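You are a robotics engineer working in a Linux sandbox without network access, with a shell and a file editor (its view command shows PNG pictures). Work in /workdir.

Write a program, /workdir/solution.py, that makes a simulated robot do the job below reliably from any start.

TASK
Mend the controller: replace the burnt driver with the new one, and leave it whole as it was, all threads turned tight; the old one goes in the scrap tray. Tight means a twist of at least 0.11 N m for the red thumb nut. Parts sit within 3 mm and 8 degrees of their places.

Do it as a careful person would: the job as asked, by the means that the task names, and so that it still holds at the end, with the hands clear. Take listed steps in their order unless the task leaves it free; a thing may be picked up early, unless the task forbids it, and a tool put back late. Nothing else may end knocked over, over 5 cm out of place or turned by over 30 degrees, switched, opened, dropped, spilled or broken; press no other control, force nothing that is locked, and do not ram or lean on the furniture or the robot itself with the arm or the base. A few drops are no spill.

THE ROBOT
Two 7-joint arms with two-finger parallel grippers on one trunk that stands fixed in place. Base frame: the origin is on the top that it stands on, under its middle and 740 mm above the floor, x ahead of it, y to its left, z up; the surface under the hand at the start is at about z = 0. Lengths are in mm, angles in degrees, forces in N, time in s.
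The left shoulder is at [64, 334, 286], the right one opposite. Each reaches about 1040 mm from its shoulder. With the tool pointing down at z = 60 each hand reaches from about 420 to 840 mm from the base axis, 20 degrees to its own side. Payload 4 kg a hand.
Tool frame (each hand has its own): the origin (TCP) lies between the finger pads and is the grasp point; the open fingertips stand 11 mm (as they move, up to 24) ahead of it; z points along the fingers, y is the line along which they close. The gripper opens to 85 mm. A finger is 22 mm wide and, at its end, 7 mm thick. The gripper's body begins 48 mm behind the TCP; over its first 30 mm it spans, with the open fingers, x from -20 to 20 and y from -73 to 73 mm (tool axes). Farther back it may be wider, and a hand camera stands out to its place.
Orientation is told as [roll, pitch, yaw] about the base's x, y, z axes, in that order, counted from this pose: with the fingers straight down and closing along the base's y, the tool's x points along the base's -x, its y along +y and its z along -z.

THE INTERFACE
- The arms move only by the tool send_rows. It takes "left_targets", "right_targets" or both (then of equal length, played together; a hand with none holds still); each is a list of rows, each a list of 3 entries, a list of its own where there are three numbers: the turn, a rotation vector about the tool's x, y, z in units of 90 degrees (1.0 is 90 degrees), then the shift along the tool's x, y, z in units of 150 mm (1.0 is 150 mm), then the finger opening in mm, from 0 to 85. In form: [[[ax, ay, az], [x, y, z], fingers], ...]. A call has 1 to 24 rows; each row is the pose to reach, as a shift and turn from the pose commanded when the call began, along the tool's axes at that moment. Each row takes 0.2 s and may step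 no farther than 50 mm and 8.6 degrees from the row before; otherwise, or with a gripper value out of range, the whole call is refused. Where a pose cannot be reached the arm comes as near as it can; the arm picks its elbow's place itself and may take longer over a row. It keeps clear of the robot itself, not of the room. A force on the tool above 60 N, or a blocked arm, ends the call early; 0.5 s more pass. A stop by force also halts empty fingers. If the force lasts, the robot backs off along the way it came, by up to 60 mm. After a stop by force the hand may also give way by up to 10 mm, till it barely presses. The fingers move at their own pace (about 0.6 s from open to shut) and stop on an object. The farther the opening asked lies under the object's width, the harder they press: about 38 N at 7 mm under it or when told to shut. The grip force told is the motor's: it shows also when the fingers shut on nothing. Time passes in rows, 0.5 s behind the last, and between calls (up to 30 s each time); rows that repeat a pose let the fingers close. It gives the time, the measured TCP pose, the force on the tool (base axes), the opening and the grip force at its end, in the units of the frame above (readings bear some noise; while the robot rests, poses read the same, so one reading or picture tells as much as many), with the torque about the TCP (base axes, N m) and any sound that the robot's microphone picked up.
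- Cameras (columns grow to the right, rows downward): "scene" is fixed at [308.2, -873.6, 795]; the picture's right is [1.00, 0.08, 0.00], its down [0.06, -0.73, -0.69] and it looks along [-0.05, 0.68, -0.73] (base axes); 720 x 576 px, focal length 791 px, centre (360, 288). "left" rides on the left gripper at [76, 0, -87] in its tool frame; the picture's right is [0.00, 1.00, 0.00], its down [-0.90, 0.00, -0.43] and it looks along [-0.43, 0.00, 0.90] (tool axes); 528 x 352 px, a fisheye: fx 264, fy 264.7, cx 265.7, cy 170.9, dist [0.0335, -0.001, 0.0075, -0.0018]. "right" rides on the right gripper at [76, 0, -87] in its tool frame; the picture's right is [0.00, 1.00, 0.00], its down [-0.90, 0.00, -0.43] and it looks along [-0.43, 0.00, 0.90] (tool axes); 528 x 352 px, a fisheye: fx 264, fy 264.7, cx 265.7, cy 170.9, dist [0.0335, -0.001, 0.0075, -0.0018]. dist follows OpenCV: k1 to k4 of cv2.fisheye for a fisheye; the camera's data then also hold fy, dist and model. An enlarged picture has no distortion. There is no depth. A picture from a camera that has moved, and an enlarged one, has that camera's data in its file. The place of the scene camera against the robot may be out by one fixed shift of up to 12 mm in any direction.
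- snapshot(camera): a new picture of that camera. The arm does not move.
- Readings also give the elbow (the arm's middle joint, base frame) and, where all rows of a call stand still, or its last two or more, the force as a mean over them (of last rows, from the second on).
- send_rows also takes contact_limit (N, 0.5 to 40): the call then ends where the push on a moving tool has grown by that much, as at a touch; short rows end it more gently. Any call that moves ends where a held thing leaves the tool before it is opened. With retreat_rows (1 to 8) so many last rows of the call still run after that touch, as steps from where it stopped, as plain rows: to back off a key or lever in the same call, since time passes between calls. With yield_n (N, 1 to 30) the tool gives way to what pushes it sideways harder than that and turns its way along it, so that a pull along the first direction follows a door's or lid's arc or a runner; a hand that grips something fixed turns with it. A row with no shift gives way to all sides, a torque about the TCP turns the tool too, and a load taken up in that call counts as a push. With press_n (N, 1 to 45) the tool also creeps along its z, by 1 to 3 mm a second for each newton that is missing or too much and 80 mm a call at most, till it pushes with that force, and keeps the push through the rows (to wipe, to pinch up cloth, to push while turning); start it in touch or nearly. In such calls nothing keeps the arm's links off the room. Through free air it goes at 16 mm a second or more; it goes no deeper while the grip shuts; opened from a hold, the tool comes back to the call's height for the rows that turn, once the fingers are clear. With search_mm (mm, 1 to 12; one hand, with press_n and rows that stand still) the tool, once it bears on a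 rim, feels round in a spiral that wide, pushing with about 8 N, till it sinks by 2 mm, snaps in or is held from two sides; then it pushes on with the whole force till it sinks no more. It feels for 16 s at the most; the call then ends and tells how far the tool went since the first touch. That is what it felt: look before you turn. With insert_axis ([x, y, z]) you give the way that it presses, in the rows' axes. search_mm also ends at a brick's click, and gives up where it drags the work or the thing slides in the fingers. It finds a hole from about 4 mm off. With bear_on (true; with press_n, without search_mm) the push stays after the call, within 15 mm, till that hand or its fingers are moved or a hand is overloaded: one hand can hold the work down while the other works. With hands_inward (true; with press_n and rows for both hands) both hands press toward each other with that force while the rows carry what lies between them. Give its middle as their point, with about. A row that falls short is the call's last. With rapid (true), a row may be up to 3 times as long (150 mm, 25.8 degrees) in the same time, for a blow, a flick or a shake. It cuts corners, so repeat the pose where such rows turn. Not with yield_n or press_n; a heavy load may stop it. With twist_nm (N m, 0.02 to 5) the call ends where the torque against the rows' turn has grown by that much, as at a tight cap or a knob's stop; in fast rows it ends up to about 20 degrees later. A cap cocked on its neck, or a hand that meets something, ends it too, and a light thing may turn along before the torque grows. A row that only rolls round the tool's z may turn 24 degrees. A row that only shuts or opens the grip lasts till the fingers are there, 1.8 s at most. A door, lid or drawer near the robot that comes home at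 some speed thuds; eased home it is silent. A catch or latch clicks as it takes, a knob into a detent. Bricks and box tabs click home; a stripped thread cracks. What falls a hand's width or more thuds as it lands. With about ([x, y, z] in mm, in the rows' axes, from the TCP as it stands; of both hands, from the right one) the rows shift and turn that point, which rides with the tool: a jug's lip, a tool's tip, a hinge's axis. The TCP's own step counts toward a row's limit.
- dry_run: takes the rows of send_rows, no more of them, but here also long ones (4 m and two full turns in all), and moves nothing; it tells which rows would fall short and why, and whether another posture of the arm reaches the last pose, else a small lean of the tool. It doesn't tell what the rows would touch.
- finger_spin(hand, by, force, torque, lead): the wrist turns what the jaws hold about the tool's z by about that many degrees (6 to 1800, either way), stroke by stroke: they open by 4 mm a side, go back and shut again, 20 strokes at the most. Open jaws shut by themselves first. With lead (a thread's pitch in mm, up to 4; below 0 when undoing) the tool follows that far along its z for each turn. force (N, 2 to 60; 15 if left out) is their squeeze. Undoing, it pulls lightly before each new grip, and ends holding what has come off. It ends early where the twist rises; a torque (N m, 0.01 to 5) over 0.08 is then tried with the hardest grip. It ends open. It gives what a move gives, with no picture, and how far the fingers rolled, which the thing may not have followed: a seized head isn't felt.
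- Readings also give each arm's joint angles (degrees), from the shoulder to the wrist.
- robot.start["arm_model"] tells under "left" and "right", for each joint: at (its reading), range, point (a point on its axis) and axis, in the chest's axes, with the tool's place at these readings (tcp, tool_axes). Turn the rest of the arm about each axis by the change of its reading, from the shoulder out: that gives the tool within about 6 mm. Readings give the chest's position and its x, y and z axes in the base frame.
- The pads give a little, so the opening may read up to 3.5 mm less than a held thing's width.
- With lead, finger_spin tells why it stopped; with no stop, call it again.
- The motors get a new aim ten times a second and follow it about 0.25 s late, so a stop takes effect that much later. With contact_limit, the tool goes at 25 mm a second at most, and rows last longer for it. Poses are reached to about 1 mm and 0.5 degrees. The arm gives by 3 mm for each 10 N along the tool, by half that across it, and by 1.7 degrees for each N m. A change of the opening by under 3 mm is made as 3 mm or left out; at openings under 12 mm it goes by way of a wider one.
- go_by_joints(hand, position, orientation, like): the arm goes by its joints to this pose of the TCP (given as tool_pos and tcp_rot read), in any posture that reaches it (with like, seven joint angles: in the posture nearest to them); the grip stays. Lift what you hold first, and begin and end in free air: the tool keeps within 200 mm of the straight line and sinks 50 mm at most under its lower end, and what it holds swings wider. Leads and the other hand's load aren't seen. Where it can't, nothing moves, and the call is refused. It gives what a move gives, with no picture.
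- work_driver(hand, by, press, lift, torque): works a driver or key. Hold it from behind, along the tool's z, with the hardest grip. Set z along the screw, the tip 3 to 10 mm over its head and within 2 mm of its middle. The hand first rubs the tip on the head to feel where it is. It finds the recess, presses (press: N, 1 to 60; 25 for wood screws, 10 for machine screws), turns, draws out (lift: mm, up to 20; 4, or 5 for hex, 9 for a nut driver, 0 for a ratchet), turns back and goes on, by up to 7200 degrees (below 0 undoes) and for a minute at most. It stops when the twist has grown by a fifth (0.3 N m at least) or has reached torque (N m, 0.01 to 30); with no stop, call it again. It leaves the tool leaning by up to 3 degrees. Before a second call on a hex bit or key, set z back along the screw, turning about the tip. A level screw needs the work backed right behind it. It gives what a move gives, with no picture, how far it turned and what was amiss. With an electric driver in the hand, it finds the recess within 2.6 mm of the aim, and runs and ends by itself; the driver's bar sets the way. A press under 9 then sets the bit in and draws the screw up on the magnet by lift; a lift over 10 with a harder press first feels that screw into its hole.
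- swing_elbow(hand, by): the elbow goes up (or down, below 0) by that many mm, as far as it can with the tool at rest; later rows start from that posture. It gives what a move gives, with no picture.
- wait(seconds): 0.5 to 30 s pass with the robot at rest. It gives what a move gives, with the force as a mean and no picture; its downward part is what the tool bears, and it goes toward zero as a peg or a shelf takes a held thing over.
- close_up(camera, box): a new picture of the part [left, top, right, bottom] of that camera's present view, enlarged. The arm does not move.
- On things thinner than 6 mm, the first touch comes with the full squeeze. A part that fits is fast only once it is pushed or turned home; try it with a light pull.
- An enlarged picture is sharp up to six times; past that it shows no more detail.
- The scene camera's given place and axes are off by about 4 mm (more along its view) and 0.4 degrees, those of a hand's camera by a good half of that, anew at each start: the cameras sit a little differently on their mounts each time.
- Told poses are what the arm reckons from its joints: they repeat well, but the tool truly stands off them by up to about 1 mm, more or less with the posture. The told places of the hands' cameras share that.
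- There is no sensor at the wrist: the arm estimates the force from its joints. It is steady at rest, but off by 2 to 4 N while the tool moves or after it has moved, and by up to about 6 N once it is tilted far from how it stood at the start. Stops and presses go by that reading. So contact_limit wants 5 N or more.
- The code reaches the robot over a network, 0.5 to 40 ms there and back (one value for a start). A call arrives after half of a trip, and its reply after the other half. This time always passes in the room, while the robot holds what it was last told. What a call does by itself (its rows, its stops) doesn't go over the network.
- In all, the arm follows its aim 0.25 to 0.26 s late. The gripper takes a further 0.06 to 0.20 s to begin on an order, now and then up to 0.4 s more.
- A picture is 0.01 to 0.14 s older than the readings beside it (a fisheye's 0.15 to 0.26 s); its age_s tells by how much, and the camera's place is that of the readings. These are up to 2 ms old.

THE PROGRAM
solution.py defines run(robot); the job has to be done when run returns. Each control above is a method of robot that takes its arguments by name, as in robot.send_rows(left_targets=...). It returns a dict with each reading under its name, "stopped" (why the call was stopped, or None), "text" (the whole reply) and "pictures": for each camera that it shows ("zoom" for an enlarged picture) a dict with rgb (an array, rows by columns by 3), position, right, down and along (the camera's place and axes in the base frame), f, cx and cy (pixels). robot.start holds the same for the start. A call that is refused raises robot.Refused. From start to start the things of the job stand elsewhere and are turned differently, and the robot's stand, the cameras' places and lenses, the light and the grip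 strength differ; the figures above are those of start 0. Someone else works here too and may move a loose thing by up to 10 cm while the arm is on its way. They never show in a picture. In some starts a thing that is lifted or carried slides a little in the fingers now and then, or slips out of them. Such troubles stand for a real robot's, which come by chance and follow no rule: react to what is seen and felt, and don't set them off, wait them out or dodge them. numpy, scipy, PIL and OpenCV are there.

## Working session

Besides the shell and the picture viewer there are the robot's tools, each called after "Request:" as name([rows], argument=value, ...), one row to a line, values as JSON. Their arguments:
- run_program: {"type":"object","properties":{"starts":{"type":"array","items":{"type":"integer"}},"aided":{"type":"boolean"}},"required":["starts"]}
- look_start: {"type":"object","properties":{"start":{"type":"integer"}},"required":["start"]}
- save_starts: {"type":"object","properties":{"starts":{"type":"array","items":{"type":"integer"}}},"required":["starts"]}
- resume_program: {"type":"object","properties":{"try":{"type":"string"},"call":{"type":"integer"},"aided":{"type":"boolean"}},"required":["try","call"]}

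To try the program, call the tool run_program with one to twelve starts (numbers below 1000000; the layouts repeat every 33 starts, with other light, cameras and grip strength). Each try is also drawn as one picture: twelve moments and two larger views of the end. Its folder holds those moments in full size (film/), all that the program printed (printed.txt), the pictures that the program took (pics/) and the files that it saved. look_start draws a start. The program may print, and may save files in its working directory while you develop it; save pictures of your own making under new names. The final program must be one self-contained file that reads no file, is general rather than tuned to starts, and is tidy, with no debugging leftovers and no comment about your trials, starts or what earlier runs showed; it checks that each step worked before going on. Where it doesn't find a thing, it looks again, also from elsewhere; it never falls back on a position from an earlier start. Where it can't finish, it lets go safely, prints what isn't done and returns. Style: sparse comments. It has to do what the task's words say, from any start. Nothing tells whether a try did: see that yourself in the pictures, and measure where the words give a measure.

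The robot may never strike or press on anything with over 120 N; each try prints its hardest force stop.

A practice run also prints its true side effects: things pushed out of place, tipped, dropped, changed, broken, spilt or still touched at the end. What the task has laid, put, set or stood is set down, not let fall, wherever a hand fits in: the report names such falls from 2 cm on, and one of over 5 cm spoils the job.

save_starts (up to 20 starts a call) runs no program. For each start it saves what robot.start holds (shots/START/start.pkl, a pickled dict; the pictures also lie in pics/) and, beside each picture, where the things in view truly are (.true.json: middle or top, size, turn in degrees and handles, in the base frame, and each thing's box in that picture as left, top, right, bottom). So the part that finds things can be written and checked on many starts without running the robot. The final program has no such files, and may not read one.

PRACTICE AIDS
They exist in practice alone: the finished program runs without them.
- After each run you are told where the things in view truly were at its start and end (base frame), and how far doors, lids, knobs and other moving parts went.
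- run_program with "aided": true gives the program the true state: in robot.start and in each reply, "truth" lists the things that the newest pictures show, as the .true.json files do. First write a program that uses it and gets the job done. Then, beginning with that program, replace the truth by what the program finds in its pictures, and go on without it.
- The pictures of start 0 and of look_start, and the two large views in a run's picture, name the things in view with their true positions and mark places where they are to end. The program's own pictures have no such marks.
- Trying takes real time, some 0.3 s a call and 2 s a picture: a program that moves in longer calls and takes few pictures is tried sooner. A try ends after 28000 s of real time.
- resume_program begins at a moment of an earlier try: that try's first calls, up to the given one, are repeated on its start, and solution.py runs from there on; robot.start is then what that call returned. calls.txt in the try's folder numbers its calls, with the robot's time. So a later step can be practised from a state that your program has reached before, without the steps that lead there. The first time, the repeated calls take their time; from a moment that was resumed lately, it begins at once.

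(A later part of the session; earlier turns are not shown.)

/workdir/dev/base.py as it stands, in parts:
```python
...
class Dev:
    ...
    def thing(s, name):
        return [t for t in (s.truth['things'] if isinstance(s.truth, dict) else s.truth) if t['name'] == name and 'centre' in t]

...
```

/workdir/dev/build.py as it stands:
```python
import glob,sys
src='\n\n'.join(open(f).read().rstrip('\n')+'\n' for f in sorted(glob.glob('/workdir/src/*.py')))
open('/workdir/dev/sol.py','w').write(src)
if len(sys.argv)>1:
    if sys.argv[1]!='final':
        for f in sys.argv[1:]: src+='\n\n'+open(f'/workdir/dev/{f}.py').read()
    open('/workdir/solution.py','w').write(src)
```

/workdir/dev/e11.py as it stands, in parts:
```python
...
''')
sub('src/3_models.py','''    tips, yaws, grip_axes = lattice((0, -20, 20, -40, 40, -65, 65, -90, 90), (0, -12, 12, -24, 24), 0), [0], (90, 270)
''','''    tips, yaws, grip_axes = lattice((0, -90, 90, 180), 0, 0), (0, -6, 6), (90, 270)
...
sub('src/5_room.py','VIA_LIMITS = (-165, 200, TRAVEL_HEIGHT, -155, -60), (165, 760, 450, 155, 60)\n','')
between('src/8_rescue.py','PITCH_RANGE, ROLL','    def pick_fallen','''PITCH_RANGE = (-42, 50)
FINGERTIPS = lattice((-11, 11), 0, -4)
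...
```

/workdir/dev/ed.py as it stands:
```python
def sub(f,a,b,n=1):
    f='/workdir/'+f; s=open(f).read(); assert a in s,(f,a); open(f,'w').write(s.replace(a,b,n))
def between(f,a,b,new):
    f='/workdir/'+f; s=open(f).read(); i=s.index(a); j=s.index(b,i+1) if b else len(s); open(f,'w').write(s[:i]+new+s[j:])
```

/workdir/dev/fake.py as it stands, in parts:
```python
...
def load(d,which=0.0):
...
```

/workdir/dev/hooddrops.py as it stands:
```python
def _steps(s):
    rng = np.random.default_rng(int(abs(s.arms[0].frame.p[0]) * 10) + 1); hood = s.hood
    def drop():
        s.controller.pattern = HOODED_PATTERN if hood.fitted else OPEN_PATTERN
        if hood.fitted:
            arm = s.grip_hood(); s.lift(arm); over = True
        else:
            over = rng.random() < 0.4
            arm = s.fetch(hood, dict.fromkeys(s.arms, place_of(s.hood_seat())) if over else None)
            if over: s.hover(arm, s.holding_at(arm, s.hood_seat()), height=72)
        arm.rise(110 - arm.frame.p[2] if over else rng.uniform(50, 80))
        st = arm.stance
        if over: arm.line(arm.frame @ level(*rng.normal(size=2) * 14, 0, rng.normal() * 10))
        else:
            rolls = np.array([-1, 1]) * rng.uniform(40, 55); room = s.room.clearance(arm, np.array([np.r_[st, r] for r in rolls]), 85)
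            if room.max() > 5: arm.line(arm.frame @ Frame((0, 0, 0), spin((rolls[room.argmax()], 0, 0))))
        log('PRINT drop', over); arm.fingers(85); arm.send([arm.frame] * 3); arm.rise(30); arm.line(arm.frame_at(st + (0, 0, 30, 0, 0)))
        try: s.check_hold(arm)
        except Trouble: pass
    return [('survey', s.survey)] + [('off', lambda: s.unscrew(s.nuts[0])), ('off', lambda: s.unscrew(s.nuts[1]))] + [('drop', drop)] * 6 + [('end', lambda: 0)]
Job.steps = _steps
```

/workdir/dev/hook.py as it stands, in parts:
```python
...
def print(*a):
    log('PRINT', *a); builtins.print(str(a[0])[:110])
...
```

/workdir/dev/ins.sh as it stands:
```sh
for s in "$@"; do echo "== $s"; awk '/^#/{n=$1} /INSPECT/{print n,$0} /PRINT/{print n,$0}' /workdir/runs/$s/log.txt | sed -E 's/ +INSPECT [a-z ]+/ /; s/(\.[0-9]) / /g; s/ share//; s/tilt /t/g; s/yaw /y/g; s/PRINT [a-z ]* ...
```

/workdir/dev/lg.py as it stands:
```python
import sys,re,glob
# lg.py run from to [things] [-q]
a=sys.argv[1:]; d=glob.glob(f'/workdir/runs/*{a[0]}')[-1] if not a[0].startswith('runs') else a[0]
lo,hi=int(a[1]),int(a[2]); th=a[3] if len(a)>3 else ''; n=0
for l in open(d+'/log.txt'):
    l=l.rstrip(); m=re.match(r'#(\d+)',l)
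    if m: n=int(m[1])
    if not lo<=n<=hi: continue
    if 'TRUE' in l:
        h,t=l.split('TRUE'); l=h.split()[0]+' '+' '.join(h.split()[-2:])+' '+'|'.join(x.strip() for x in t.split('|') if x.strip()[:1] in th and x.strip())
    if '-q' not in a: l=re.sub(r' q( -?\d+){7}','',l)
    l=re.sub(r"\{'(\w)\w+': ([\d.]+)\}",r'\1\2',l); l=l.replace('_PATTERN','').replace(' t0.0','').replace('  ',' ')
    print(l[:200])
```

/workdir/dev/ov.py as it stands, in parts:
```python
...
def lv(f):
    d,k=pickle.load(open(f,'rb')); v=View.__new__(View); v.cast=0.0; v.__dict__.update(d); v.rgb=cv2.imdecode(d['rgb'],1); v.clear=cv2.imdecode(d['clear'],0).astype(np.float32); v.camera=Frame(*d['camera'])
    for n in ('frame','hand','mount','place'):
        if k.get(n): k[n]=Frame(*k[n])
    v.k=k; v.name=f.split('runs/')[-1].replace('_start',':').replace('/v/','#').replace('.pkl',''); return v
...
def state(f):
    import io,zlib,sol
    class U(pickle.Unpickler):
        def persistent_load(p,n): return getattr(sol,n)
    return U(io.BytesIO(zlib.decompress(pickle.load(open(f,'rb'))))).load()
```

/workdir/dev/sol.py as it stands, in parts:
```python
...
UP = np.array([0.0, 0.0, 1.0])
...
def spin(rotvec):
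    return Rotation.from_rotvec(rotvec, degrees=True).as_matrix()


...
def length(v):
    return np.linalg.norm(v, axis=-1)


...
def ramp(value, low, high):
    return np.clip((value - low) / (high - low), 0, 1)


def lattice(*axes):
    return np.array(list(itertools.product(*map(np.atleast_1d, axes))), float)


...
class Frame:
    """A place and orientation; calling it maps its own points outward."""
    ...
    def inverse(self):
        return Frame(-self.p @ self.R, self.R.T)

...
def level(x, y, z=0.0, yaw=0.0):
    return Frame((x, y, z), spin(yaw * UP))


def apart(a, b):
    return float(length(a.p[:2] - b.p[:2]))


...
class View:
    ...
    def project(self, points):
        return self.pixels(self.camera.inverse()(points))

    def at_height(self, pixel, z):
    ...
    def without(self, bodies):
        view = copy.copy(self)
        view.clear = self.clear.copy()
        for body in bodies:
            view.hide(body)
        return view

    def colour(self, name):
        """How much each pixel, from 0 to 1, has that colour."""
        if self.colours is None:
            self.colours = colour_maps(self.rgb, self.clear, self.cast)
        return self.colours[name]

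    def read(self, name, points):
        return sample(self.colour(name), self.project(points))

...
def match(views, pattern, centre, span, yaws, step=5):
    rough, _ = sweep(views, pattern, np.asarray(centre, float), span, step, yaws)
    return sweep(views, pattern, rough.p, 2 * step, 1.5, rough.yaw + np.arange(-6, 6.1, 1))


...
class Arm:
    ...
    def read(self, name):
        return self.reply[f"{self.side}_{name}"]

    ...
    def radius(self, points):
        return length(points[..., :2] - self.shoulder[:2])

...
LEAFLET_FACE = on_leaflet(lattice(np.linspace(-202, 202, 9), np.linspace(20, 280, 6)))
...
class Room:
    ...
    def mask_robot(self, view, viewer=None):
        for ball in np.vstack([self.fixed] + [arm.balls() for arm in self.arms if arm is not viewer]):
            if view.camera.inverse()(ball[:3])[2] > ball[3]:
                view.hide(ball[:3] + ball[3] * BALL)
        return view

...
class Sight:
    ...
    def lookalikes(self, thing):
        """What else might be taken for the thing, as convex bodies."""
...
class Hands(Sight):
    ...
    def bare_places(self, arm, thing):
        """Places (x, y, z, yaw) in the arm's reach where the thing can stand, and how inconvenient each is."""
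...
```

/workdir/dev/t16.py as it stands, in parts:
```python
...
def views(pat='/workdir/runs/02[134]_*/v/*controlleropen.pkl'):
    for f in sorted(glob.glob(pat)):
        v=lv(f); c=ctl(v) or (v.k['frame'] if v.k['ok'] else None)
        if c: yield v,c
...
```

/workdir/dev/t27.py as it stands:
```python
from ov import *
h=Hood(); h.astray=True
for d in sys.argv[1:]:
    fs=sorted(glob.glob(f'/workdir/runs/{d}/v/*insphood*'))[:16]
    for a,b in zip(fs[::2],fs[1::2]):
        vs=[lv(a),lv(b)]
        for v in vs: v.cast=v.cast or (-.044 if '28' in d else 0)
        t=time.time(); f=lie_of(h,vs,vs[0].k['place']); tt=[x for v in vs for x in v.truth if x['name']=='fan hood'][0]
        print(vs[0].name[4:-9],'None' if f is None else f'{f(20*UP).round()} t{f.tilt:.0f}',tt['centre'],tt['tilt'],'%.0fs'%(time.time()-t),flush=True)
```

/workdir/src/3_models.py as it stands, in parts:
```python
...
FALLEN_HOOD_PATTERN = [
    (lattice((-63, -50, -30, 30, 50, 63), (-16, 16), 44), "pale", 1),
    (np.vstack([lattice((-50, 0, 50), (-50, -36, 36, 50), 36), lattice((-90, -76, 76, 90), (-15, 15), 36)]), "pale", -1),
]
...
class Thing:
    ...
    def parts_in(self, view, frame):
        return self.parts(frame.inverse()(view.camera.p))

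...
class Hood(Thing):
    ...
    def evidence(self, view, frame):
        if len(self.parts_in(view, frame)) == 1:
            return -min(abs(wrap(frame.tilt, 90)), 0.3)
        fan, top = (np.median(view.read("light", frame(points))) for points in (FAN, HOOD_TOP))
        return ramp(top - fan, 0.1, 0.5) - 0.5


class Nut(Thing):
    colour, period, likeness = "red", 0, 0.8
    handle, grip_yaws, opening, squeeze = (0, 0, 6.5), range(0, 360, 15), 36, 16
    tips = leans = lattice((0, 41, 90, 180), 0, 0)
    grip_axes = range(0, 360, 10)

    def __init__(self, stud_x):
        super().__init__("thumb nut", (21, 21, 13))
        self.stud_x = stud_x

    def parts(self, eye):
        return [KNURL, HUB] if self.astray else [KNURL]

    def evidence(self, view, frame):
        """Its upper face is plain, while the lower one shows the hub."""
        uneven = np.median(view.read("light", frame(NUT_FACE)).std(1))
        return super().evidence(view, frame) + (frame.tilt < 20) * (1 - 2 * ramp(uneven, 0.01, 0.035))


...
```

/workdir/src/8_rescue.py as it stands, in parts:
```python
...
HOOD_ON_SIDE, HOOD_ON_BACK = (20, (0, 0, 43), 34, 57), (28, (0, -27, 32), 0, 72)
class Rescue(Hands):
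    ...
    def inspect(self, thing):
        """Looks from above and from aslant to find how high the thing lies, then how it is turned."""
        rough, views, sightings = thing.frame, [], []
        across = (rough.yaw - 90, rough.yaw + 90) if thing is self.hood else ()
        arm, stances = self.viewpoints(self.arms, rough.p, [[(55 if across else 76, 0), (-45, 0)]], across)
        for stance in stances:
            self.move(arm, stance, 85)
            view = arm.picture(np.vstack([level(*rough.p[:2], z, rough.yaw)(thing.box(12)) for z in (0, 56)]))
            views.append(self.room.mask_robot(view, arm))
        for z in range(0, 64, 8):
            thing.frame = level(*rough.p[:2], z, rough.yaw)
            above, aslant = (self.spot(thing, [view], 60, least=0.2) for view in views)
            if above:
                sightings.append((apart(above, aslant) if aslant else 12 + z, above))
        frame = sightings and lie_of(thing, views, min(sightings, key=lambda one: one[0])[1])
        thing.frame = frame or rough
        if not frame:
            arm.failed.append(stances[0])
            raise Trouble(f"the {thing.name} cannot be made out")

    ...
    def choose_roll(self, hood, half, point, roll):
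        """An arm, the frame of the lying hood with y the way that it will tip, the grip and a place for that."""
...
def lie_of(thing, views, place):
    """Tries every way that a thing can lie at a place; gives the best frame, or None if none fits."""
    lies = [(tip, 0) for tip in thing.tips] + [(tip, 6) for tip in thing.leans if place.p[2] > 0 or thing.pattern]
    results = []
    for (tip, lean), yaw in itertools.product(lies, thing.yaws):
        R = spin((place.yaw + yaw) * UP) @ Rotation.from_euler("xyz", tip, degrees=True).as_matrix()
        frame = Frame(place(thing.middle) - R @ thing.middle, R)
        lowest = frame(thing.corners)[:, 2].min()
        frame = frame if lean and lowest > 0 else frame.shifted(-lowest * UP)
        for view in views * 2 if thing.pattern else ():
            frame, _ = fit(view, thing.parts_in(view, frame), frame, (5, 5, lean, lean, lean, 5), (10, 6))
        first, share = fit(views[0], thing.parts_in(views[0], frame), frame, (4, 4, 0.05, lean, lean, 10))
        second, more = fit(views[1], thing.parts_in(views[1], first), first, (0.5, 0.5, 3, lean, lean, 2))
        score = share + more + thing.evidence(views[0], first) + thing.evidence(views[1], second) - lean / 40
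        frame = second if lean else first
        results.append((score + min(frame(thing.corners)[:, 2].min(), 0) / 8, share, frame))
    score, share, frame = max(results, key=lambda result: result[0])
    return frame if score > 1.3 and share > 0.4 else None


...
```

View /workdir/pics/m.jpg

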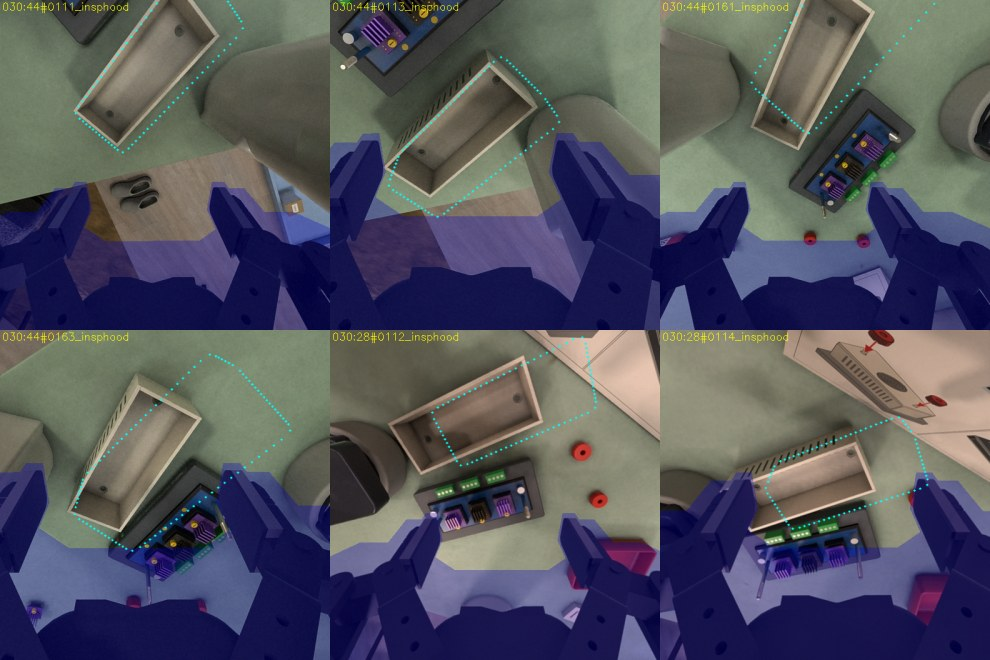

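```bash
cd /workdir/dev && python3 - <<'E'
from ed import *
between('src/3_models.py','        if len(self.parts_in(view, frame)) == 1:','class Nut(','''        """The fan and the vents show as stripes on the faces that look toward the camera."""
        eye, score = frame.inverse()(view.camera.p), 0
        for y, z, normal in ((5, 40, UP), (28, 24, (0, 1, 0)), (-28, 24, (0, -1, 0))):
            if (eye - (0, y, z)) @ normal > 0.3 * length(eye):
                line = view.read("light", frame(lattice(np.linspace(-30, 30, 50), y, z)))
                score += ramp(np.abs(np.diff(line)).mean(), 0.04, 0.1) - 0.6
        return score


''')
sub('src/8_rescue.py','''    results = []
''','''    below = views[0].at_height(views[0].project(place(thing.middle)), thing.middle[2])
    results = []
''')
sub('src/8_rescue.py','Frame(place(thing.middle) - R @ thing.middle, R)','Frame((place(thing.middle) if lean else below) - R @ thing.middle, R)')
E
python3 build.py; export OMP_NUM_THREADS=1; (python3 t27.py 030_start44 030_start8 030_start2 > /tmp/a.txt &); python3 t27.py 030_start28 030_start24 | cut -c1-70; cat > t29.py <<'E'
from fake import *
for d in (open('A.txt').read()+open('B.txt').read()).split()[::2]:
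    j=load(d); h=j.hood; h.astray=True; out=[]
    for tip,spec in ((90,HOOD_ON_SIDE),(180,HOOD_ON_BACK)):
        h.frame=level(900,900); h.held=Frame((0,0,0)); pl,c=j.bare_places(j.arms[1 if j.controller.frame.p[1]>0 else 0],h); h.held=None
        h.frame=level(*pl[c.argmin()])@Frame((0,0,48-spec[0]),spin((tip,0,0)))@Frame(-20*UP); t=time.time()
        try: a,l,s,p=j.choose_roll(h,spec[0],spec[1],spec[3]); out.append(f'{a.side[0]} {apart(p,l):.0f} r{a.radius(p.p):.0f} {time.time()-t:.0f}s')
        except Trouble as e: out.append('--')
    print(d[9:],out,end=' ')
E
python3 t29.py; cut -c1-70 /tmp/a.txt
```

```text
28#0112 [178.  19.  20.] t180 [143.0, 14.0, 20.0] 180 6s
28#0145 [142.  14.  20.] t180 [143.0, 14.0, 20.0] 180 6s
28#0155 [142.  14.  20.] t180 [143.0, 14.0, 20.0] 180 6s
28#0163 [143.  14.  20.] t180 [143.0, 14.0, 20.0] 180 5s
28#0172 [144.  13.  20.] t180 [143.0, 14.0, 20.0] 180 6s
28#0184 [188.  19.  20.] t180 [143.0, 14.0, 20.0] 180 6s
24#0125 [181. -99.  48.] t5 [179.0, -100.0, 47.0] 5 6s
24#0144 [  42. -144.   20.] t0 [41.0, -144.0, 20.0] 0 7s
24#0163 [  40. -144.   20.] t0 [41.0, -144.0, 20.0] 0 7s
24#0182 [  40. -144.   20.] t0 [40.0, -144.0, 20.0] 0 6s
24#0205 [ 449. -144.   28.] t90 [180.0, -86.0, 51.0] 12 7s
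24#0211 [180. -87.  52.] t13 [180.0, -86.0, 51.0] 12 7s
24#0229 [  85. -174.   20.] t0 [84.0, -173.0, 20.0] 0 7s
24#0246 [  83. -174.   20.] t0 [82.0, -173.0, 20.0] 0 8s
0 ['l 251 r503 4s', 'r 461 r305 5s'] 2 ['l 225 r376 3s', 'l 303 r398 5s'] 4 ['l 53 r310 3s', 'l 287 r245 6s'] 7 ['l 11 r367 2s', 'l 38 r338 3s'] 9 ['r 464 r481 4s', 'r 424 r259 7s'] 11 ['r 10 r321 4s', 'r 125 r300 6s'] 13 ['l 354 r250 4s', 'l 367 r239 7s'] 15 ['l 174 r318 4s', 'r 393 r231 7s'] 17 ['r 366 r257 3s', 'r 381 r303 4s'] 19 ['l 28 r252 3s', 'l 34 r285 6s'] 22 ['l 289 r489 4s', 'r 335 r354 5s'] 24 ['r 50 r300 4s', 'r 101 r335 7s'] 26 ['r 3 r302 3s', 'r 20 r298 5s'] 28 ['l 285 r481 3s', 'r 398 r389 3s'] 30 ['l 317 r503 3s', 'r 358 r280 4s'] 32 ['r 81 r349 5s', 'r 107 r309 9s'] 44#0111 [  20. -217.   20.] t180 [19.0, -216.0, 20.0] 180 6s
44#0119 None [19.0, -216.0, 20.0] 180 5s
44#0134 None [19.0, -216.0, 20.0] 180 5s
44#0146 [  20. -216.   20.] t180 [19.0, -216.0, 20.0] 180 5s
44#0161 [ -13. -208.   20.] t180 [19.0, -216.0, 20.0] 180 6s
44#0174 [368. -28.  28.] t90 [19.0, -216.0, 20.0] 180 7s
44#0189 None [19.0, -216.0, 20.0] 180 6s
44#0195 None [19.0, -216.0, 20.0] 180 7s
8#0112 None [664.0, 240.0, -720.0] 180 7s
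8#0118 None [664.0, 240.0, -720.0] 180 7s
8#0130 None [664.0, 240.0, -720.0] 180 7s
8#0196 None [664.0, 240.0, -720.0] 180 6s
8#0210 None [664.0, 240.0, -720.0] 180 7s
8#0229 None [664.0, 240.0, -720.0] 180 7s
8#0247 None [664.0, 240.0, -720.0] 180 7s
2#0118 [289. 434.  46.] t19 [290.0, 434.0, 45.0] 20 7s
2#0133 [289. 434.  47.] t20 [289.0, 434.0, 45.0] 20 7s
2#0148 [288. 433.  45.] t20 [288.0, 434.0, 45.0] 21 7s
2#0163 [288. 433.  46.] t21 [289.0, 433.0, 45.0] 21 7s
2#0178 [289. 433.  45.] t21 [289.0, 433.0, 45.0] 21 7s
2#0193 [289. 433.  45.] t21 [289.0, 433.0, 45.0] 21 7s
```

```bash
cd /workdir/dev && python3 - <<'E'
from ed import *
sub('src/8_rescue.py','views.append(self.room.mask_robot(view, arm))','views.append(self.room.mask_robot(view, arm).without(self.lookalikes(thing)))')
sub('dev/hooddrops.py','over = rng.random() < 0.4','over = True')
sub('dev/hooddrops.py',"[('drop', drop)] * 6","[('drop', drop)] * 4")
E
cd .. && python3 dev/build.py hook hooddrops && python3 -c "import solution"
```

```text
(no output)
```

Request:
run_program(starts=[44,2,13,28,15,19], aided=true)

```text
start 44: the program ran to its end; ended at 654 s after 314 calls; force stops 0; side effects: none; picture: runs/031_start44/film.png
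truly, at the start (base frame, mm): plotter controller middle [101.0, -138.0, 33.0], turned -20.0 degrees; fan hood middle [101.0, -138.0, 36.0], turned -20.0 degrees; driver middle [306.0, -275.0, 11.0], turned -89.0 degrees; red thumb nut middle [48.0, -119.0, 63.0], turned -20.0 degrees; red thumb nut middle [153.0, -157.0, 63.0], turned -20.0 degrees; scrap tray top [366.0, -371.0, 4.0], turned -54.0 degrees; leaflet middle [521.0, -66.0, 133.0], turned -43.0 degrees; spares holder middle [325.0, -474.0, 6.0], turned -45.0 degrees; scrap tray middle [366.0, -371.0, 14.0], turned -54.0 degrees
truly, at the end (base frame, mm): plotter controller middle [101.0, -138.0, 33.0], turned -20.0 degrees; fan hood middle [44.0, -224.0, 20.0], turned -23.0 degrees; driver middle [70.0, -128.0, 34.0], turned -20.0 degrees; driver middle [131.0, -149.0, 34.0], turned -20.0 degrees; driver middle [306.0, -275.0, 11.0], turned -89.0 degrees; red thumb nut middle [239.0, -181.0, 7.0], turned 145.0 degrees; red thumb nut middle [239.0, -72.0, 7.0], turned 122.0 degrees; burnt driver middle [101.0, -138.0, 34.0], turned -20.0 degrees; scrap tray top [366.0, -371.0, 4.0], turned -54.0 degrees; leaflet middle [521.0, -66.0, 133.0], turned -43.0 degrees
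drop: there is no room to turn the hood over
drop: the hood cannot be made out
drop: the fingers missed the hood
drop: the hood cannot be made out
drop: there is no room to turn the hood over
drop: there is no room to turn the hood over
Not done: drop; drop; drop; end

start 2: the program ran to its end; ended at 713 s after 330 calls; force stops 0; side effects: none; picture: runs/031_start2/film.png
truly, at the start (base frame, mm): plotter controller middle [297.0, 413.0, 33.0], turned -115.0 degrees; fan hood middle [297.0, 413.0, 36.0], turned -115.0 degrees; driver middle [250.0, 174.0, 11.0], turned -141.0 degrees; red thumb nut middle [321.0, 463.0, 63.0], turned -115.0 degrees; red thumb nut middle [273.0, 362.0, 63.0], turned -115.0 degrees; scrap tray top [156.0, 125.0, 4.0], turned 115.0 degrees; leaflet middle [388.0, 79.0, 133.0], turned -130.0 degrees; scrap tray middle [156.0, 125.0, 14.0], turned 115.0 degrees
truly, at the end (base frame, mm): plotter controller middle [297.0, 412.0, 33.0], turned -115.0 degrees; fan hood middle [368.0, 587.0, 20.0], turned 0.0 degrees; driver middle [310.0, 441.0, 34.0], turned -115.0 degrees; driver middle [283.0, 383.0, 34.0], turned -115.0 degrees; driver middle [250.0, 174.0, 11.0], turned -141.0 degrees; red thumb nut middle [421.0, 414.0, 7.0], turned 23.0 degrees; red thumb nut middle [384.0, 325.0, 7.0], turned 0.0 degrees; burnt driver middle [297.0, 412.0, 34.0], turned -115.0 degrees; scrap tray top [156.0, 125.0, 4.0], turned 115.0 degrees
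end: the hood cannot be made out
The controller is mended.

start 13: the program ran to its end; ended at 871 s after 428 calls; force stops 0; side effects: none; picture: runs/031_start13/film.png
truly, at the start (base frame, mm): plotter controller middle [263.0, 233.0, 33.0], turned -81.0 degrees; fan hood middle [263.0, 233.0, 36.0], turned -81.0 degrees; driver middle [150.0, 268.0, 11.0], turned -115.0 degrees; red thumb nut middle [255.0, 289.0, 63.0], turned -81.0 degrees; red thumb nut middle [272.0, 178.0, 63.0], turned -81.0 degrees; scrap tray top [196.0, -17.0, 4.0], turned -172.0 degrees; leaflet middle [494.0, 161.0, 133.0], turned -84.0 degrees; scrap tray middle [196.0, -17.0, 14.0], turned -172.0 degrees; spares holder middle [95.0, -65.0, 6.0], turned -90.0 degrees
truly, at the end (base frame, mm): plotter controller middle [265.0, 232.0, 33.0], turned -79.0 degrees; fan hood middle [334.0, 268.0, 27.0], turned -79.0 degrees; driver middle [259.0, 264.0, 34.0], turned -80.0 degrees; driver middle [271.0, 201.0, 34.0], turned -79.0 degrees; driver middle [150.0, 268.0, 11.0], turned -115.0 degrees; red thumb nut middle [294.0, 90.0, 7.0], turned 42.0 degrees; red thumb nut middle [167.0, 109.0, 7.0], turned 61.0 degrees; burnt driver middle [265.0, 232.0, 34.0], turned -79.0 degrees; scrap tray top [196.0, -17.0, 4.0], turned -172.0 degrees
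drop: the hood slipped out
drop: the hood slipped out
end: the hood finds no footing there
end: the hood finds no footing there
end: the hood finds no footing there
end: the hood finds no footing there
end: the hood finds no footing there
end: the hood finds no footing there
Not done: end

start 28: the program ran to its end; ended at 293 s after 129 calls; force stops 0; side effects: none; picture: runs/031_start28/film.png
truly, at the start (base frame, mm): plotter controller middle [123.0, -90.0, 33.0], turned 2.0 degrees; fan hood middle [123.0, -90.0, 36.0], turned 2.0 degrees; driver middle [316.0, -368.0, 11.0], turned -159.0 degrees; red thumb nut middle [68.0, -92.0, 63.0], turned 2.0 degrees; red thumb nut middle [179.0, -88.0, 63.0], turned 2.0 degrees; scrap tray top [283.0, -247.0, 4.0], turned -16.0 degrees; leaflet middle [378.0, 44.0, 133.0], turned -47.0 degrees; scrap tray middle [283.0, -247.0, 14.0], turned -16.0 degrees; spares holder middle [254.0, -403.0, 6.0], turned -45.0 degrees
truly, at the end (base frame, mm): plotter controller middle [123.0, -90.0, 33.0], turned 2.0 degrees; fan hood middle [99.0, -213.0, 20.0], turned 0.0 degrees; driver middle [91.0, -91.0, 34.0], turned 2.0 degrees; driver middle [155.0, -89.0, 34.0], turned 2.0 degrees; driver middle [316.0, -368.0, 11.0], turned -159.0 degrees; red thumb nut middle [277.0, -90.0, 7.0], turned 164.0 degrees; red thumb nut middle [186.0, 18.0, 7.0], turned 71.0 degrees; burnt driver middle [123.0, -90.0, 34.0], turned 2.0 degrees; scrap tray top [283.0, -247.0, 4.0], turned -16.0 degrees; leaflet middle [378.0, 44.0, 133.0], turned -47.0 degrees
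drop: neither hand can get at the hood
drop: neither hand can get at the hood
drop: neither hand can get at the hood
drop: neither hand can get at the hood
drop: neither hand can get at the hood
drop: neither hand can get at the hood
Not done: drop; drop; drop; end

start 15: the program ran to its end; ended at 737 s after 358 calls; force stops 0; side effects: none; picture: runs/031_start15/film.png
truly, at the start (base frame, mm): plotter controller middle [286.0, -216.0, 33.0], turned -20.0 degrees; fan hood middle [286.0, -216.0, 36.0], turned -20.0 degrees; driver middle [192.0, -355.0, 11.0], turned 64.0 degrees; red thumb nut middle [233.0, -197.0, 63.0], turned -20.0 degrees; red thumb nut middle [339.0, -235.0, 63.0], turned -20.0 degrees; scrap tray top [394.0, -415.0, 4.0], turned 142.0 degrees; leaflet middle [539.0, -71.0, 133.0], turned -45.0 degrees; scrap tray middle [394.0, -415.0, 14.0], turned 142.0 degrees; spares holder middle [325.0, -474.0, 6.0], turned -45.0 degrees
truly, at the end (base frame, mm): plotter controller middle [285.0, -216.0, 33.0], turned -19.0 degrees; fan hood middle [447.0, -253.0, 20.0], turned -80.0 degrees; driver middle [255.0, -205.0, 34.0], turned -19.0 degrees; driver middle [315.0, -227.0, 34.0], turned -20.0 degrees; driver middle [186.0, -355.0, 11.0], turned 66.0 degrees; red thumb nut middle [295.0, -342.0, 7.0], turned 121.0 degrees; red thumb nut middle [313.0, -72.0, 7.0], turned 122.0 degrees; burnt driver middle [285.0, -216.0, 34.0], turned -19.0 degrees; scrap tray top [394.0, -415.0, 4.0], turned 142.0 degrees; leaflet middle [539.0, -71.0, 133.0], turned -45.0 degrees; scrap tray middle [394.0, -415.0, 14.0], turned 142.0 degrees; spares holder middle [325.0, -474.0, 6.0], turned -45.0 degrees
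drop: the hood slipped out
drop: the hood slipped out
The controller is mended.

start 19: the program ran to its end; ended at 583 s after 285 calls; force stops 0; side effects: none; picture: runs/031_start19/film.png
truly, at the start (base frame, mm): plotter controller middle [201.0, 188.0, 33.0], turned -142.0 degrees; fan hood middle [201.0, 188.0, 36.0], turned -142.0 degrees; driver middle [187.0, -142.0, 11.0], turned -49.0 degrees; red thumb nut middle [245.0, 222.0, 63.0], turned -142.0 degrees; red thumb nut middle [156.0, 153.0, 63.0], turned -142.0 degrees; scrap tray top [230.0, -28.0, 4.0], turned 14.0 degrees; leaflet middle [460.0, -56.0, 133.0], turned -105.0 degrees; scrap tray middle [230.0, -28.0, 14.0], turned 14.0 degrees
truly, at the end (base frame, mm): plotter controller middle [202.0, 185.0, 33.0], turned -141.0 degrees; fan hood middle [455.0, 270.0, 20.0], turned -180.0 degrees; driver middle [228.0, 204.0, 34.0], turned -141.0 degrees; driver middle [177.0, 165.0, 34.0], turned -141.0 degrees; driver middle [187.0, -142.0, 11.0], turned -49.0 degrees; red thumb nut middle [386.0, 189.0, 7.0], turned -12.0 degrees; red thumb nut middle [336.0, 88.0, 7.0], turned -4.0 degrees; burnt driver middle [202.0, 185.0, 34.0], turned -141.0 degrees; scrap tray top [230.0, -28.0, 4.0], turned 14.0 degrees; leaflet middle [460.0, -56.0, 133.0], turned -105.0 degrees; scrap tray middle [230.0, -28.0, 14.0], turned 14.0 degrees
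The controller is mended.
```

```bash
cd /workdir && sed -i 's/s\/yaw \/y\/g/s\/ yaw -?[0-9]+\/\/g/' dev/ins.sh && N=30 bash dev/ins.sh 031_start{44,2,13,28,15,19} | sed 's/PRINT drop True/DROP/g'; grep -c roll_over runs/031_*/log.txt
```

```text
== 031_start44
#103 DROP;#140 299 -492 60 NONE true 44 -224 20 t180;#149 368 -29 28 t90 true 44 -224 20 t180;#149 re is no room to turn the hood over;#173 10 -208 20 NONE true 44 -224 20 t180;#189 46 -177 52 NONE true 44 -224 20 t180;#206 330 -414 44 NONE true 44 -224 20 t180;#206  hood cannot be made out;#234 316 -448 32 t63 true 44 -224 20 t180;#240  fingers missed the hood;#248 254 -574 76 NONE true 44 -224 20 t180;#256 311 -465 20 NONE true 44 -224 20 t180;#283 107 -513 20 NONE true 44 -224 20 t180;#283  hood cannot be made out;#291 302 -509 20 NONE true 44 -224 20 t180;#299 568 -198 64 t97 true 44 -224 20 t180;#299 re is no room to turn the hood over;#313 393 -41 20 t180 true 44 -224 20 t180;#313 re is no room to turn the hood over;#314 PRINT Not done: drop; drop; drop; end;
== 031_start2
#109 DROP;#120 290 435 45 t19 true 291 435 45 t20;#140 358 571 20 t0 true 358 572 20 t0;#153 DROP;#164 284 416 46 t22 true 285 417 45 t23;#184 365 576 20 t0 true 366 576 20 t0;#197 DROP;#208 296 396 52 t2 true 297 396 51 t3;#228 366 576 20 t0 true 367 577 20 t0;#242 DROP;#252 150 465 52 NONE true 172 446 20 t180;#264 33 182 20 NONE true 172 446 20 t180;#279 315 363 76 NONE true 172 446 20 t180;#279  hood cannot be made out;#285 171 446 20 t180 true 172 446 20 t180;#307 353 623 28 t90 true 356 624 28 t90;#330 367 586 20 t0 true 368 587 20 t0;#330 PRINT The controller is mended.;
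== 031_start13
#107 DROP;#118 246 246 44 t20 true 247 246 45 t21;#138 323 -15 20 t0 true 324 -16 20 t0;#146  hood slipped out;#152 50 -29 28 NONE true 289 -12 20 t180;#159 290 -14 20 t180 true 289 -12 20 t180;#181 352 -133 28 t90 true 354 -133 28 t90;#204 338 -115 20 t0 true 339 -115 20 t0;#220 DROP;#230 246 249 44 t20 true 246 251 45 t21;#255 319 -14 20 t0 true 320 -15 20 t0;#263  hood slipped out;#269 58 -29 68 NONE true 368 -26 28 t90;#278 368 -27 28 t90 true 368 -26 28 t90;#302 357 -101 20 t0 true 357 -102 20 t0;#329 DROP;#340 284 195 51 t15 true 284 196 52 t15;#359 294 434 20 t0 true 295 435 20 t0;#371 DROP;#385 350 270 20 t180 true 350 272 20 t180;#398  hood finds no footing there;#403  hood finds no footing there;#408  hood finds no footing there;#413  hood finds no footing there;#419  hood finds no footing there;#424  hood finds no footing there;#428 PRINT Not done: end;
== 031_start28
#105 DROP;#128 418 -98 20 t0 true 99 -213 20 t180;#128 PRINT drop: neither hand can get at the hood;#128 PRINT drop: neither hand can get at the hood;#128 PRINT drop: neither hand can get at the hood;#128 PRINT drop: neither hand can get at the hood;#128 PRINT drop: neither hand can get at the hood;#128 PRINT drop: neither hand can get at the hood;#129 PRINT Not done: drop; drop; drop; end;
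== 031_start15
#107 DROP;#119 287 -208 50 t8 true 288 -208 50 t8;#140 463 -252 20 t0 true 463 -252 20 t0;#148  hood slipped out;#154 451 -255 20 t0 true 451 -255 20 t0;#166  hood slipped out;#174 406 -278 28 t90 true 408 -279 28 t90;#196 458 -264 20 t0 true 458 -265 20 t0;#207 DROP;#218 312 -215 48 t22 true 313 -215 49 t22;#238 463 -251 20 t0 true 464 -252 20 t0;#252 DROP;#267 215 -320 20 t180 true 215 -320 20 t180;#292 194 -502 28 t90 true 195 -502 28 t90;#316 458 -279 20 t0 true 459 -278 20 t0;#327 DROP;#338 260 -222 45 t22 true 261 -222 45 t22;#358 447 -252 20 t0 true 447 -253 20 t0;#358 PRINT The controller is mended.;
== 031_start19
#104 DROP;#114 340 118 20 t180 true 336 119 30 t172;#139 355 354 28 t90 true 353 355 28 t90;#162 322 315 20 t0 true 322 314 20 t0;#176 DROP;#186 225 191 54 t17 true 226 191 53 t18;#205 227 336 20 t0 true 227 337 20 t0;#217 DROP;#227 188 160 50 t21 true 188 161 50 t22;#245 331 334 20 t0 true 331 334 20 t0;#254 DROP;#265 217 194 48 t5 true 218 194 48 t5;#285 454 270 20 t0 true 455 270 20 t0;#285 PRINT The controller is mended.;
runs/031_start13/log.txt:29
runs/031_start15/log.txt:27
runs/031_start19/log.txt:18
runs/031_start2/log.txt:18
runs/031_start28/log.txt:0
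runs/031_start44/log.txt:2
```

```bash
cd /workdir && python3 dev/lg.py 031_start13 385 404 H | cut -c1-170; cd dev; cat > t32.py <<'E'
from ov import *
INS=lattice((-60,-45,-30,0,30,45,60),(-15,0,15),42); OUT=np.vstack([lattice((-50,0,50),(-50,-36,36,50),34),lattice((-90,-76,76,90),(-15,15),34)])
P2=[(INS,'plain',2),(INS,'pale',1),(OUT,'pale',-1),(OUT,'table',1)]
for d,ns in (('031_start44',(103,)),('031_start28',(105,)),('031_start2',(109,153,197,242)),('031_start13',(107,146,263,371)),('031_start15',(166,252)),('031_start19',(104,176))):
    j=state(sorted(glob.glob(f'/workdir/runs/{d}/state_*'),key=lambda f:int(f.split('_')[-1][:-4]))[1])
    for n in ns:
        vs=[lv(f) for f in sorted(glob.glob(f'/workdir/runs/{d}/v/*')) if int(f.split('/')[-1][:4])>n][:2]
        tt=np.array([x for v in vs for x in v.truth if x['name']=='fan hood'][0]['centre']); out=[]
        for v in vs:
            v.colour('pale'); v.colours['plain']=1-np.maximum.reduce([v.colour(k) for k in ("red", "purple", "yellow", "blue", "green", "table")])
        vs=[v.without([j.room.leaflet(LEAFLET_FACE)]) for v in vs]
        for P in (FALLEN_HOOD_PATTERN,P2):
            f,s=match(vs,P,tt*(1,1,0),250,np.arange(-90,91,8))
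            g,s2=match([v.without([lattice((-70,70),(-70,70),(-20,20))+tt]) for v in vs],P,tt*(1,1,0),250,np.arange(-90,91,8))
            out.append('err %.0f s %.2f next %.2f'%(length((f.p-tt)[:2]),s,s2))
        print(d[9:],n,out)
E
python3 t32.py
```

```text
#385 close_up left H 350 272 20 y-86 t180
  INSPECT hood 350.2 270.9 20.0 tilt 180 yaw -87 true 350 272 20 tilt 180 yaw -86
#386 t798.6 travel/follow l7 p 322.7 268.7 87.8 r 0.0 -0.1 -86.7 F 0.8 -0.6 0.1 Tz -0.06 o32.0 g0.1
#387 t799.4 roll_over/descend l1 p 323.1 269.6 77.6 r -0.1 -0.1 -86.6 F 0.6 -0.7 0.1 Tz 0.11 o32.0 g0.1
#388 t801.2 roll_over/descend l7 c9 p 323.6 270.0 51.8 r 0.0 -0.1 -86.7 F -0.8 0.2 0.2 Tz 0.1 o32.0 g0.0
#389 t802.4 grasp/fingers l1 p 323.6 270.1 51.8 r 0.0 -0.1 -86.6 F -1.1 0.4 0.0 Tz 0.06 o2.9 g37.6
#390 t803.8 travel/follow l10 p 324.6 274.3 137.1 r 0.1 0.0 -95.0 F -0.2 -1.3 -0.2 Tz 0.03 o0.0 g34.4 STOP stopped in row 5 (left hand): the held thing left the tool; the
#391 t806.1 travel/follow l9 p 325.1 310.2 137.3 r -0.1 0.0 -158.4 F -0.4 -0.8 0.0 Tz 0.1 o0.0 g34.6
#392 t808.4 travel/follow l9 p 321.1 344.3 137.3 r 0.1 0.0 138.4 F 0.0 -0.9 -0.1 Tz 0.08 o0.0 g34.4
#393 t810.5 travel/follow l8 p 313.9 375.3 136.8 r -0.2 0.1 82.2 F 0.6 -0.9 0.1 Tz 0.07 o0.0 g34.3
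#394 t812.7 travel/follow l8 p 306.5 395.8 67.7 r 0.0 0.0 40.1 F 1.0 0.6 -0.5 Tz -0.05 o0.0 g34.5
#395 t814.5 travel/raise_elbow l0 b250 p 306.0 395.6 67.8 r 0.0 -0.1 40.1 F 0.6 0.2 -1.0 Tz 0.08 o0.0 g35.3
#396 t815.2 rest_on/lower l1 p 306.4 395.7 64.1 r 0.0 -0.1 40.1 F 0.7 -0.2 -0.5 Tz 0.07 o0.0 g34.5
#397 t818.7 rest_on/lower l15 c6.0 p 306.0 396.0 41.9 r 0.0 -0.1 40.1 F 0.2 0.3 0.6 Tz 0.1 o0.0 g34.5
  lower short -10.1
#398 t819.7 rest_on/rise l2 p 305.8 395.3 78.1 r 0.0 -0.2 40.1 F -0.8 0.5 -0.7 Tz -0.03 o0.0 g34.6
PRINT end: the hood finds no footing there
#399 snapshot scene H 334 268 27 y-79 t163
#400 t822.5 travel/follow l8 p 298.7 418.7 67.7 r -0.1 0.2 60.3 F 0.3 0.2 -0.4 Tz 0.1 o0.0 g34.5
#401 t823.2 rest_on/lower l1 p 299.8 418.0 64.1 r -0.1 0.1 60.2 F 0.5 0.8 -0.3 Tz 0.0 o0.0 g34.7
#402 t826.7 rest_on/lower l15 c6.0 p 299.1 419.1 42.6 r -0.1 0.1 60.2 F -0.5 0.2 -0.3 Tz 0.03 o0.0 g34.8
  lower short -9.4
#403 t827.6 rest_on/rise l2 p 299.4 417.8 78.5 r -0.1 0.0 60.2 F 0.2 0.0 -0.5 Tz 0.07 o0.0 g34.7
PRINT end: the hood finds no footing there
#404 snapshot scene H 334 268 27 y-79 t163
44 103 ['err 4 s 0.71 next 0.41', 'err 2 s 0.76 next 0.47']
28 105 ['err 7 s 0.79 next 0.50', 'err 6 s 0.88 next 0.62']
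2 109 ['err 17 s 0.81 next 0.55', 'err 22 s 0.71 next 0.59']
2 153 ['err 4 s 0.77 next 0.54', 'err 13 s 0.67 next 0.63']
2 197 ['err 5 s 0.73 next 0.53', 'err 13 s 0.66 next 0.62']
2 242 ['err 312 s 0.52 next 0.52', 'err 7 s 0.67 next 0.51']
13 107 ['err 7 s 0.78 next 0.54', 'err 8 s 0.72 next 0.56']
13 146 ['err 267 s 0.59 next 0.59', 'err 4 s 0.61 next 0.59']
13 263 ['err 11 s 0.67 next 0.52', 'err 10 s 0.72 next 0.59']
13 371 ['err 1 s 0.54 next 0.45', 'err 3 s 0.66 next 0.64']
15 166 ['err 2 s 0.90 next 0.65', 'err 2 s 0.87 next 0.61']
15 252 ['err 0 s 0.72 next 0.70', 'err 13 s 0.73 next 0.69']
19 104 ['err 16 s 0.53 next 0.44', 'err 9 s 0.64 next 0.54']
19 176 ['err 19 s 0.69 next 0.46', 'err 30 s 0.65 next 0.60']
```

```bash
cd /workdir && python3 dev/lg.py 031_start44 107 122 H | cut -c1-150 | head -32; python3 dev/lg.py 031_start28 109 116 H | cut -c1-150
```

```text
#107 t258.8 attempt/drop l2 p 100.6 -137.9 159.5 r 0.1 0.0 160.4 F 1.8 -1.1 0.8 Tz 0.2 o85.2 g0.0
===== drop
#108 snapshot left H 44 -224 20 y-23 t180
#109 snapshot scene H 44 -224 20 y-23 t180
  match FALLEN_HOOD 41.0 -221.6 0.0 y-32.0 0.69
#110 t260.8 travel/follow r4 p 241.6 -827.7 389.6 r -0.1 0.1 -30.0 F -0.7 -0.8 0.4 Tz -0.09 o85.2 g0.0
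#111 t262.0 travel/raise_elbow r0 b250 p 241.8 -827.7 390.1 r -0.2 0.0 -30.0 F -0.7 -1.3 0.6 Tz -0.01 o85.2 g0.0
#112 t264.1 travel/follow l8 p -11.6 -230.3 130.2 r -0.1 0.1 -166.3 F 1.2 0.5 0.7 Tz 0.1 o85.2 g0.0
#113 t264.8 move/travel l1 p -11.4 -230.0 130.6 r 0.1 0.1 -166.4 F 1.0 0.6 1.1 Tz 0.11 o85.2 g0.1
#114 t265.5 move/travel l1 p -11.4 -230.0 130.6 r 0.1 0.1 -166.4 F 1.0 0.6 1.2 Tz 0.09 o85.2 g0.1
#115 t266.2 move/travel l1 p -11.4 -230.0 130.6 r 0.1 0.1 -166.4 F 1.0 0.6 1.1 Tz 0.1 o85.2 g0.0
#116 snapshot left H 44 -224 20 y-23 t180
#117 snapshot scene H 44 -224 20 y-23 t180
  match FALLEN_HOOD 46.0 -213.1 0.0 y-21.0 0.47
#118 t269.0 travel/follow l8 p 76.1 -44.0 253.6 r -0.1 0.1 -179.7 F 1.6 1.4 0.1 Tz 0.15 o85.2 g0.0
#119 snapshot left H 44 -224 20 y-23 t180
  match FALLEN_HOOD -70.5 -318.1 0.0 y68.0 0.39
#120 t271.2 travel/follow l5 p 131.0 -78.7 251.5 r -0.1 -0.2 148.1 F 1.2 1.2 0.3 Tz 0.15 o85.2 g0.0
#121 t272.7 travel/follow l5 p 195.4 -104.9 251.1 r 0.0 -0.4 115.3 F 2.2 0.2 0.2 Tz 0.1 o85.2 g0.1
#122 snapshot left H 44 -224 20 y-23 t180
  match FALLEN_HOOD -92.0 -306.6 0.0 y46.0 0.66
#109 t264.7 attempt/drop l1 p 122.3 -89.2 159.6 r 0.0 0.1 2.4 F -0.3 -1.2 -0.9 Tz 0.15 o85.2 g0.0
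===== drop
#110 snapshot left H 99 -213 20 y0 t180
#111 snapshot scene H 99 -213 20 y0 t180
  match FALLEN_HOOD 100.2 -219.5 0.0 y-0.1 0.79
#112 t267.0 travel/follow l6 p 152.7 -233.4 129.6 r 0.2 0.2 -15.1 F 0.2 -0.3 -1.2 Tz 0.09 o85.2 g0.0
#113 close_up left H 99 -213 20 y0 t180
#114 t270.0 travel/follow l9 p 66.9 -202.5 129.4 r -0.1 0.0 -14.5 F 0.1 -0.8 -0.7 Tz 0.09 o85.2 g0.1
#115 t270.7 move/travel l1 p 65.3 -202.3 129.3 r -0.1 0.0 -14.5 F 0.0 -0.7 -0.6 Tz 0.1 o85.2 g0.1
#116 t271.4 move/travel l1 p 65.4 -202.3 129.3 r -0.2 0.0 -14.5 F 0.2 -0.7 -0.7 Tz 0.1 o85.2 g0.0
```

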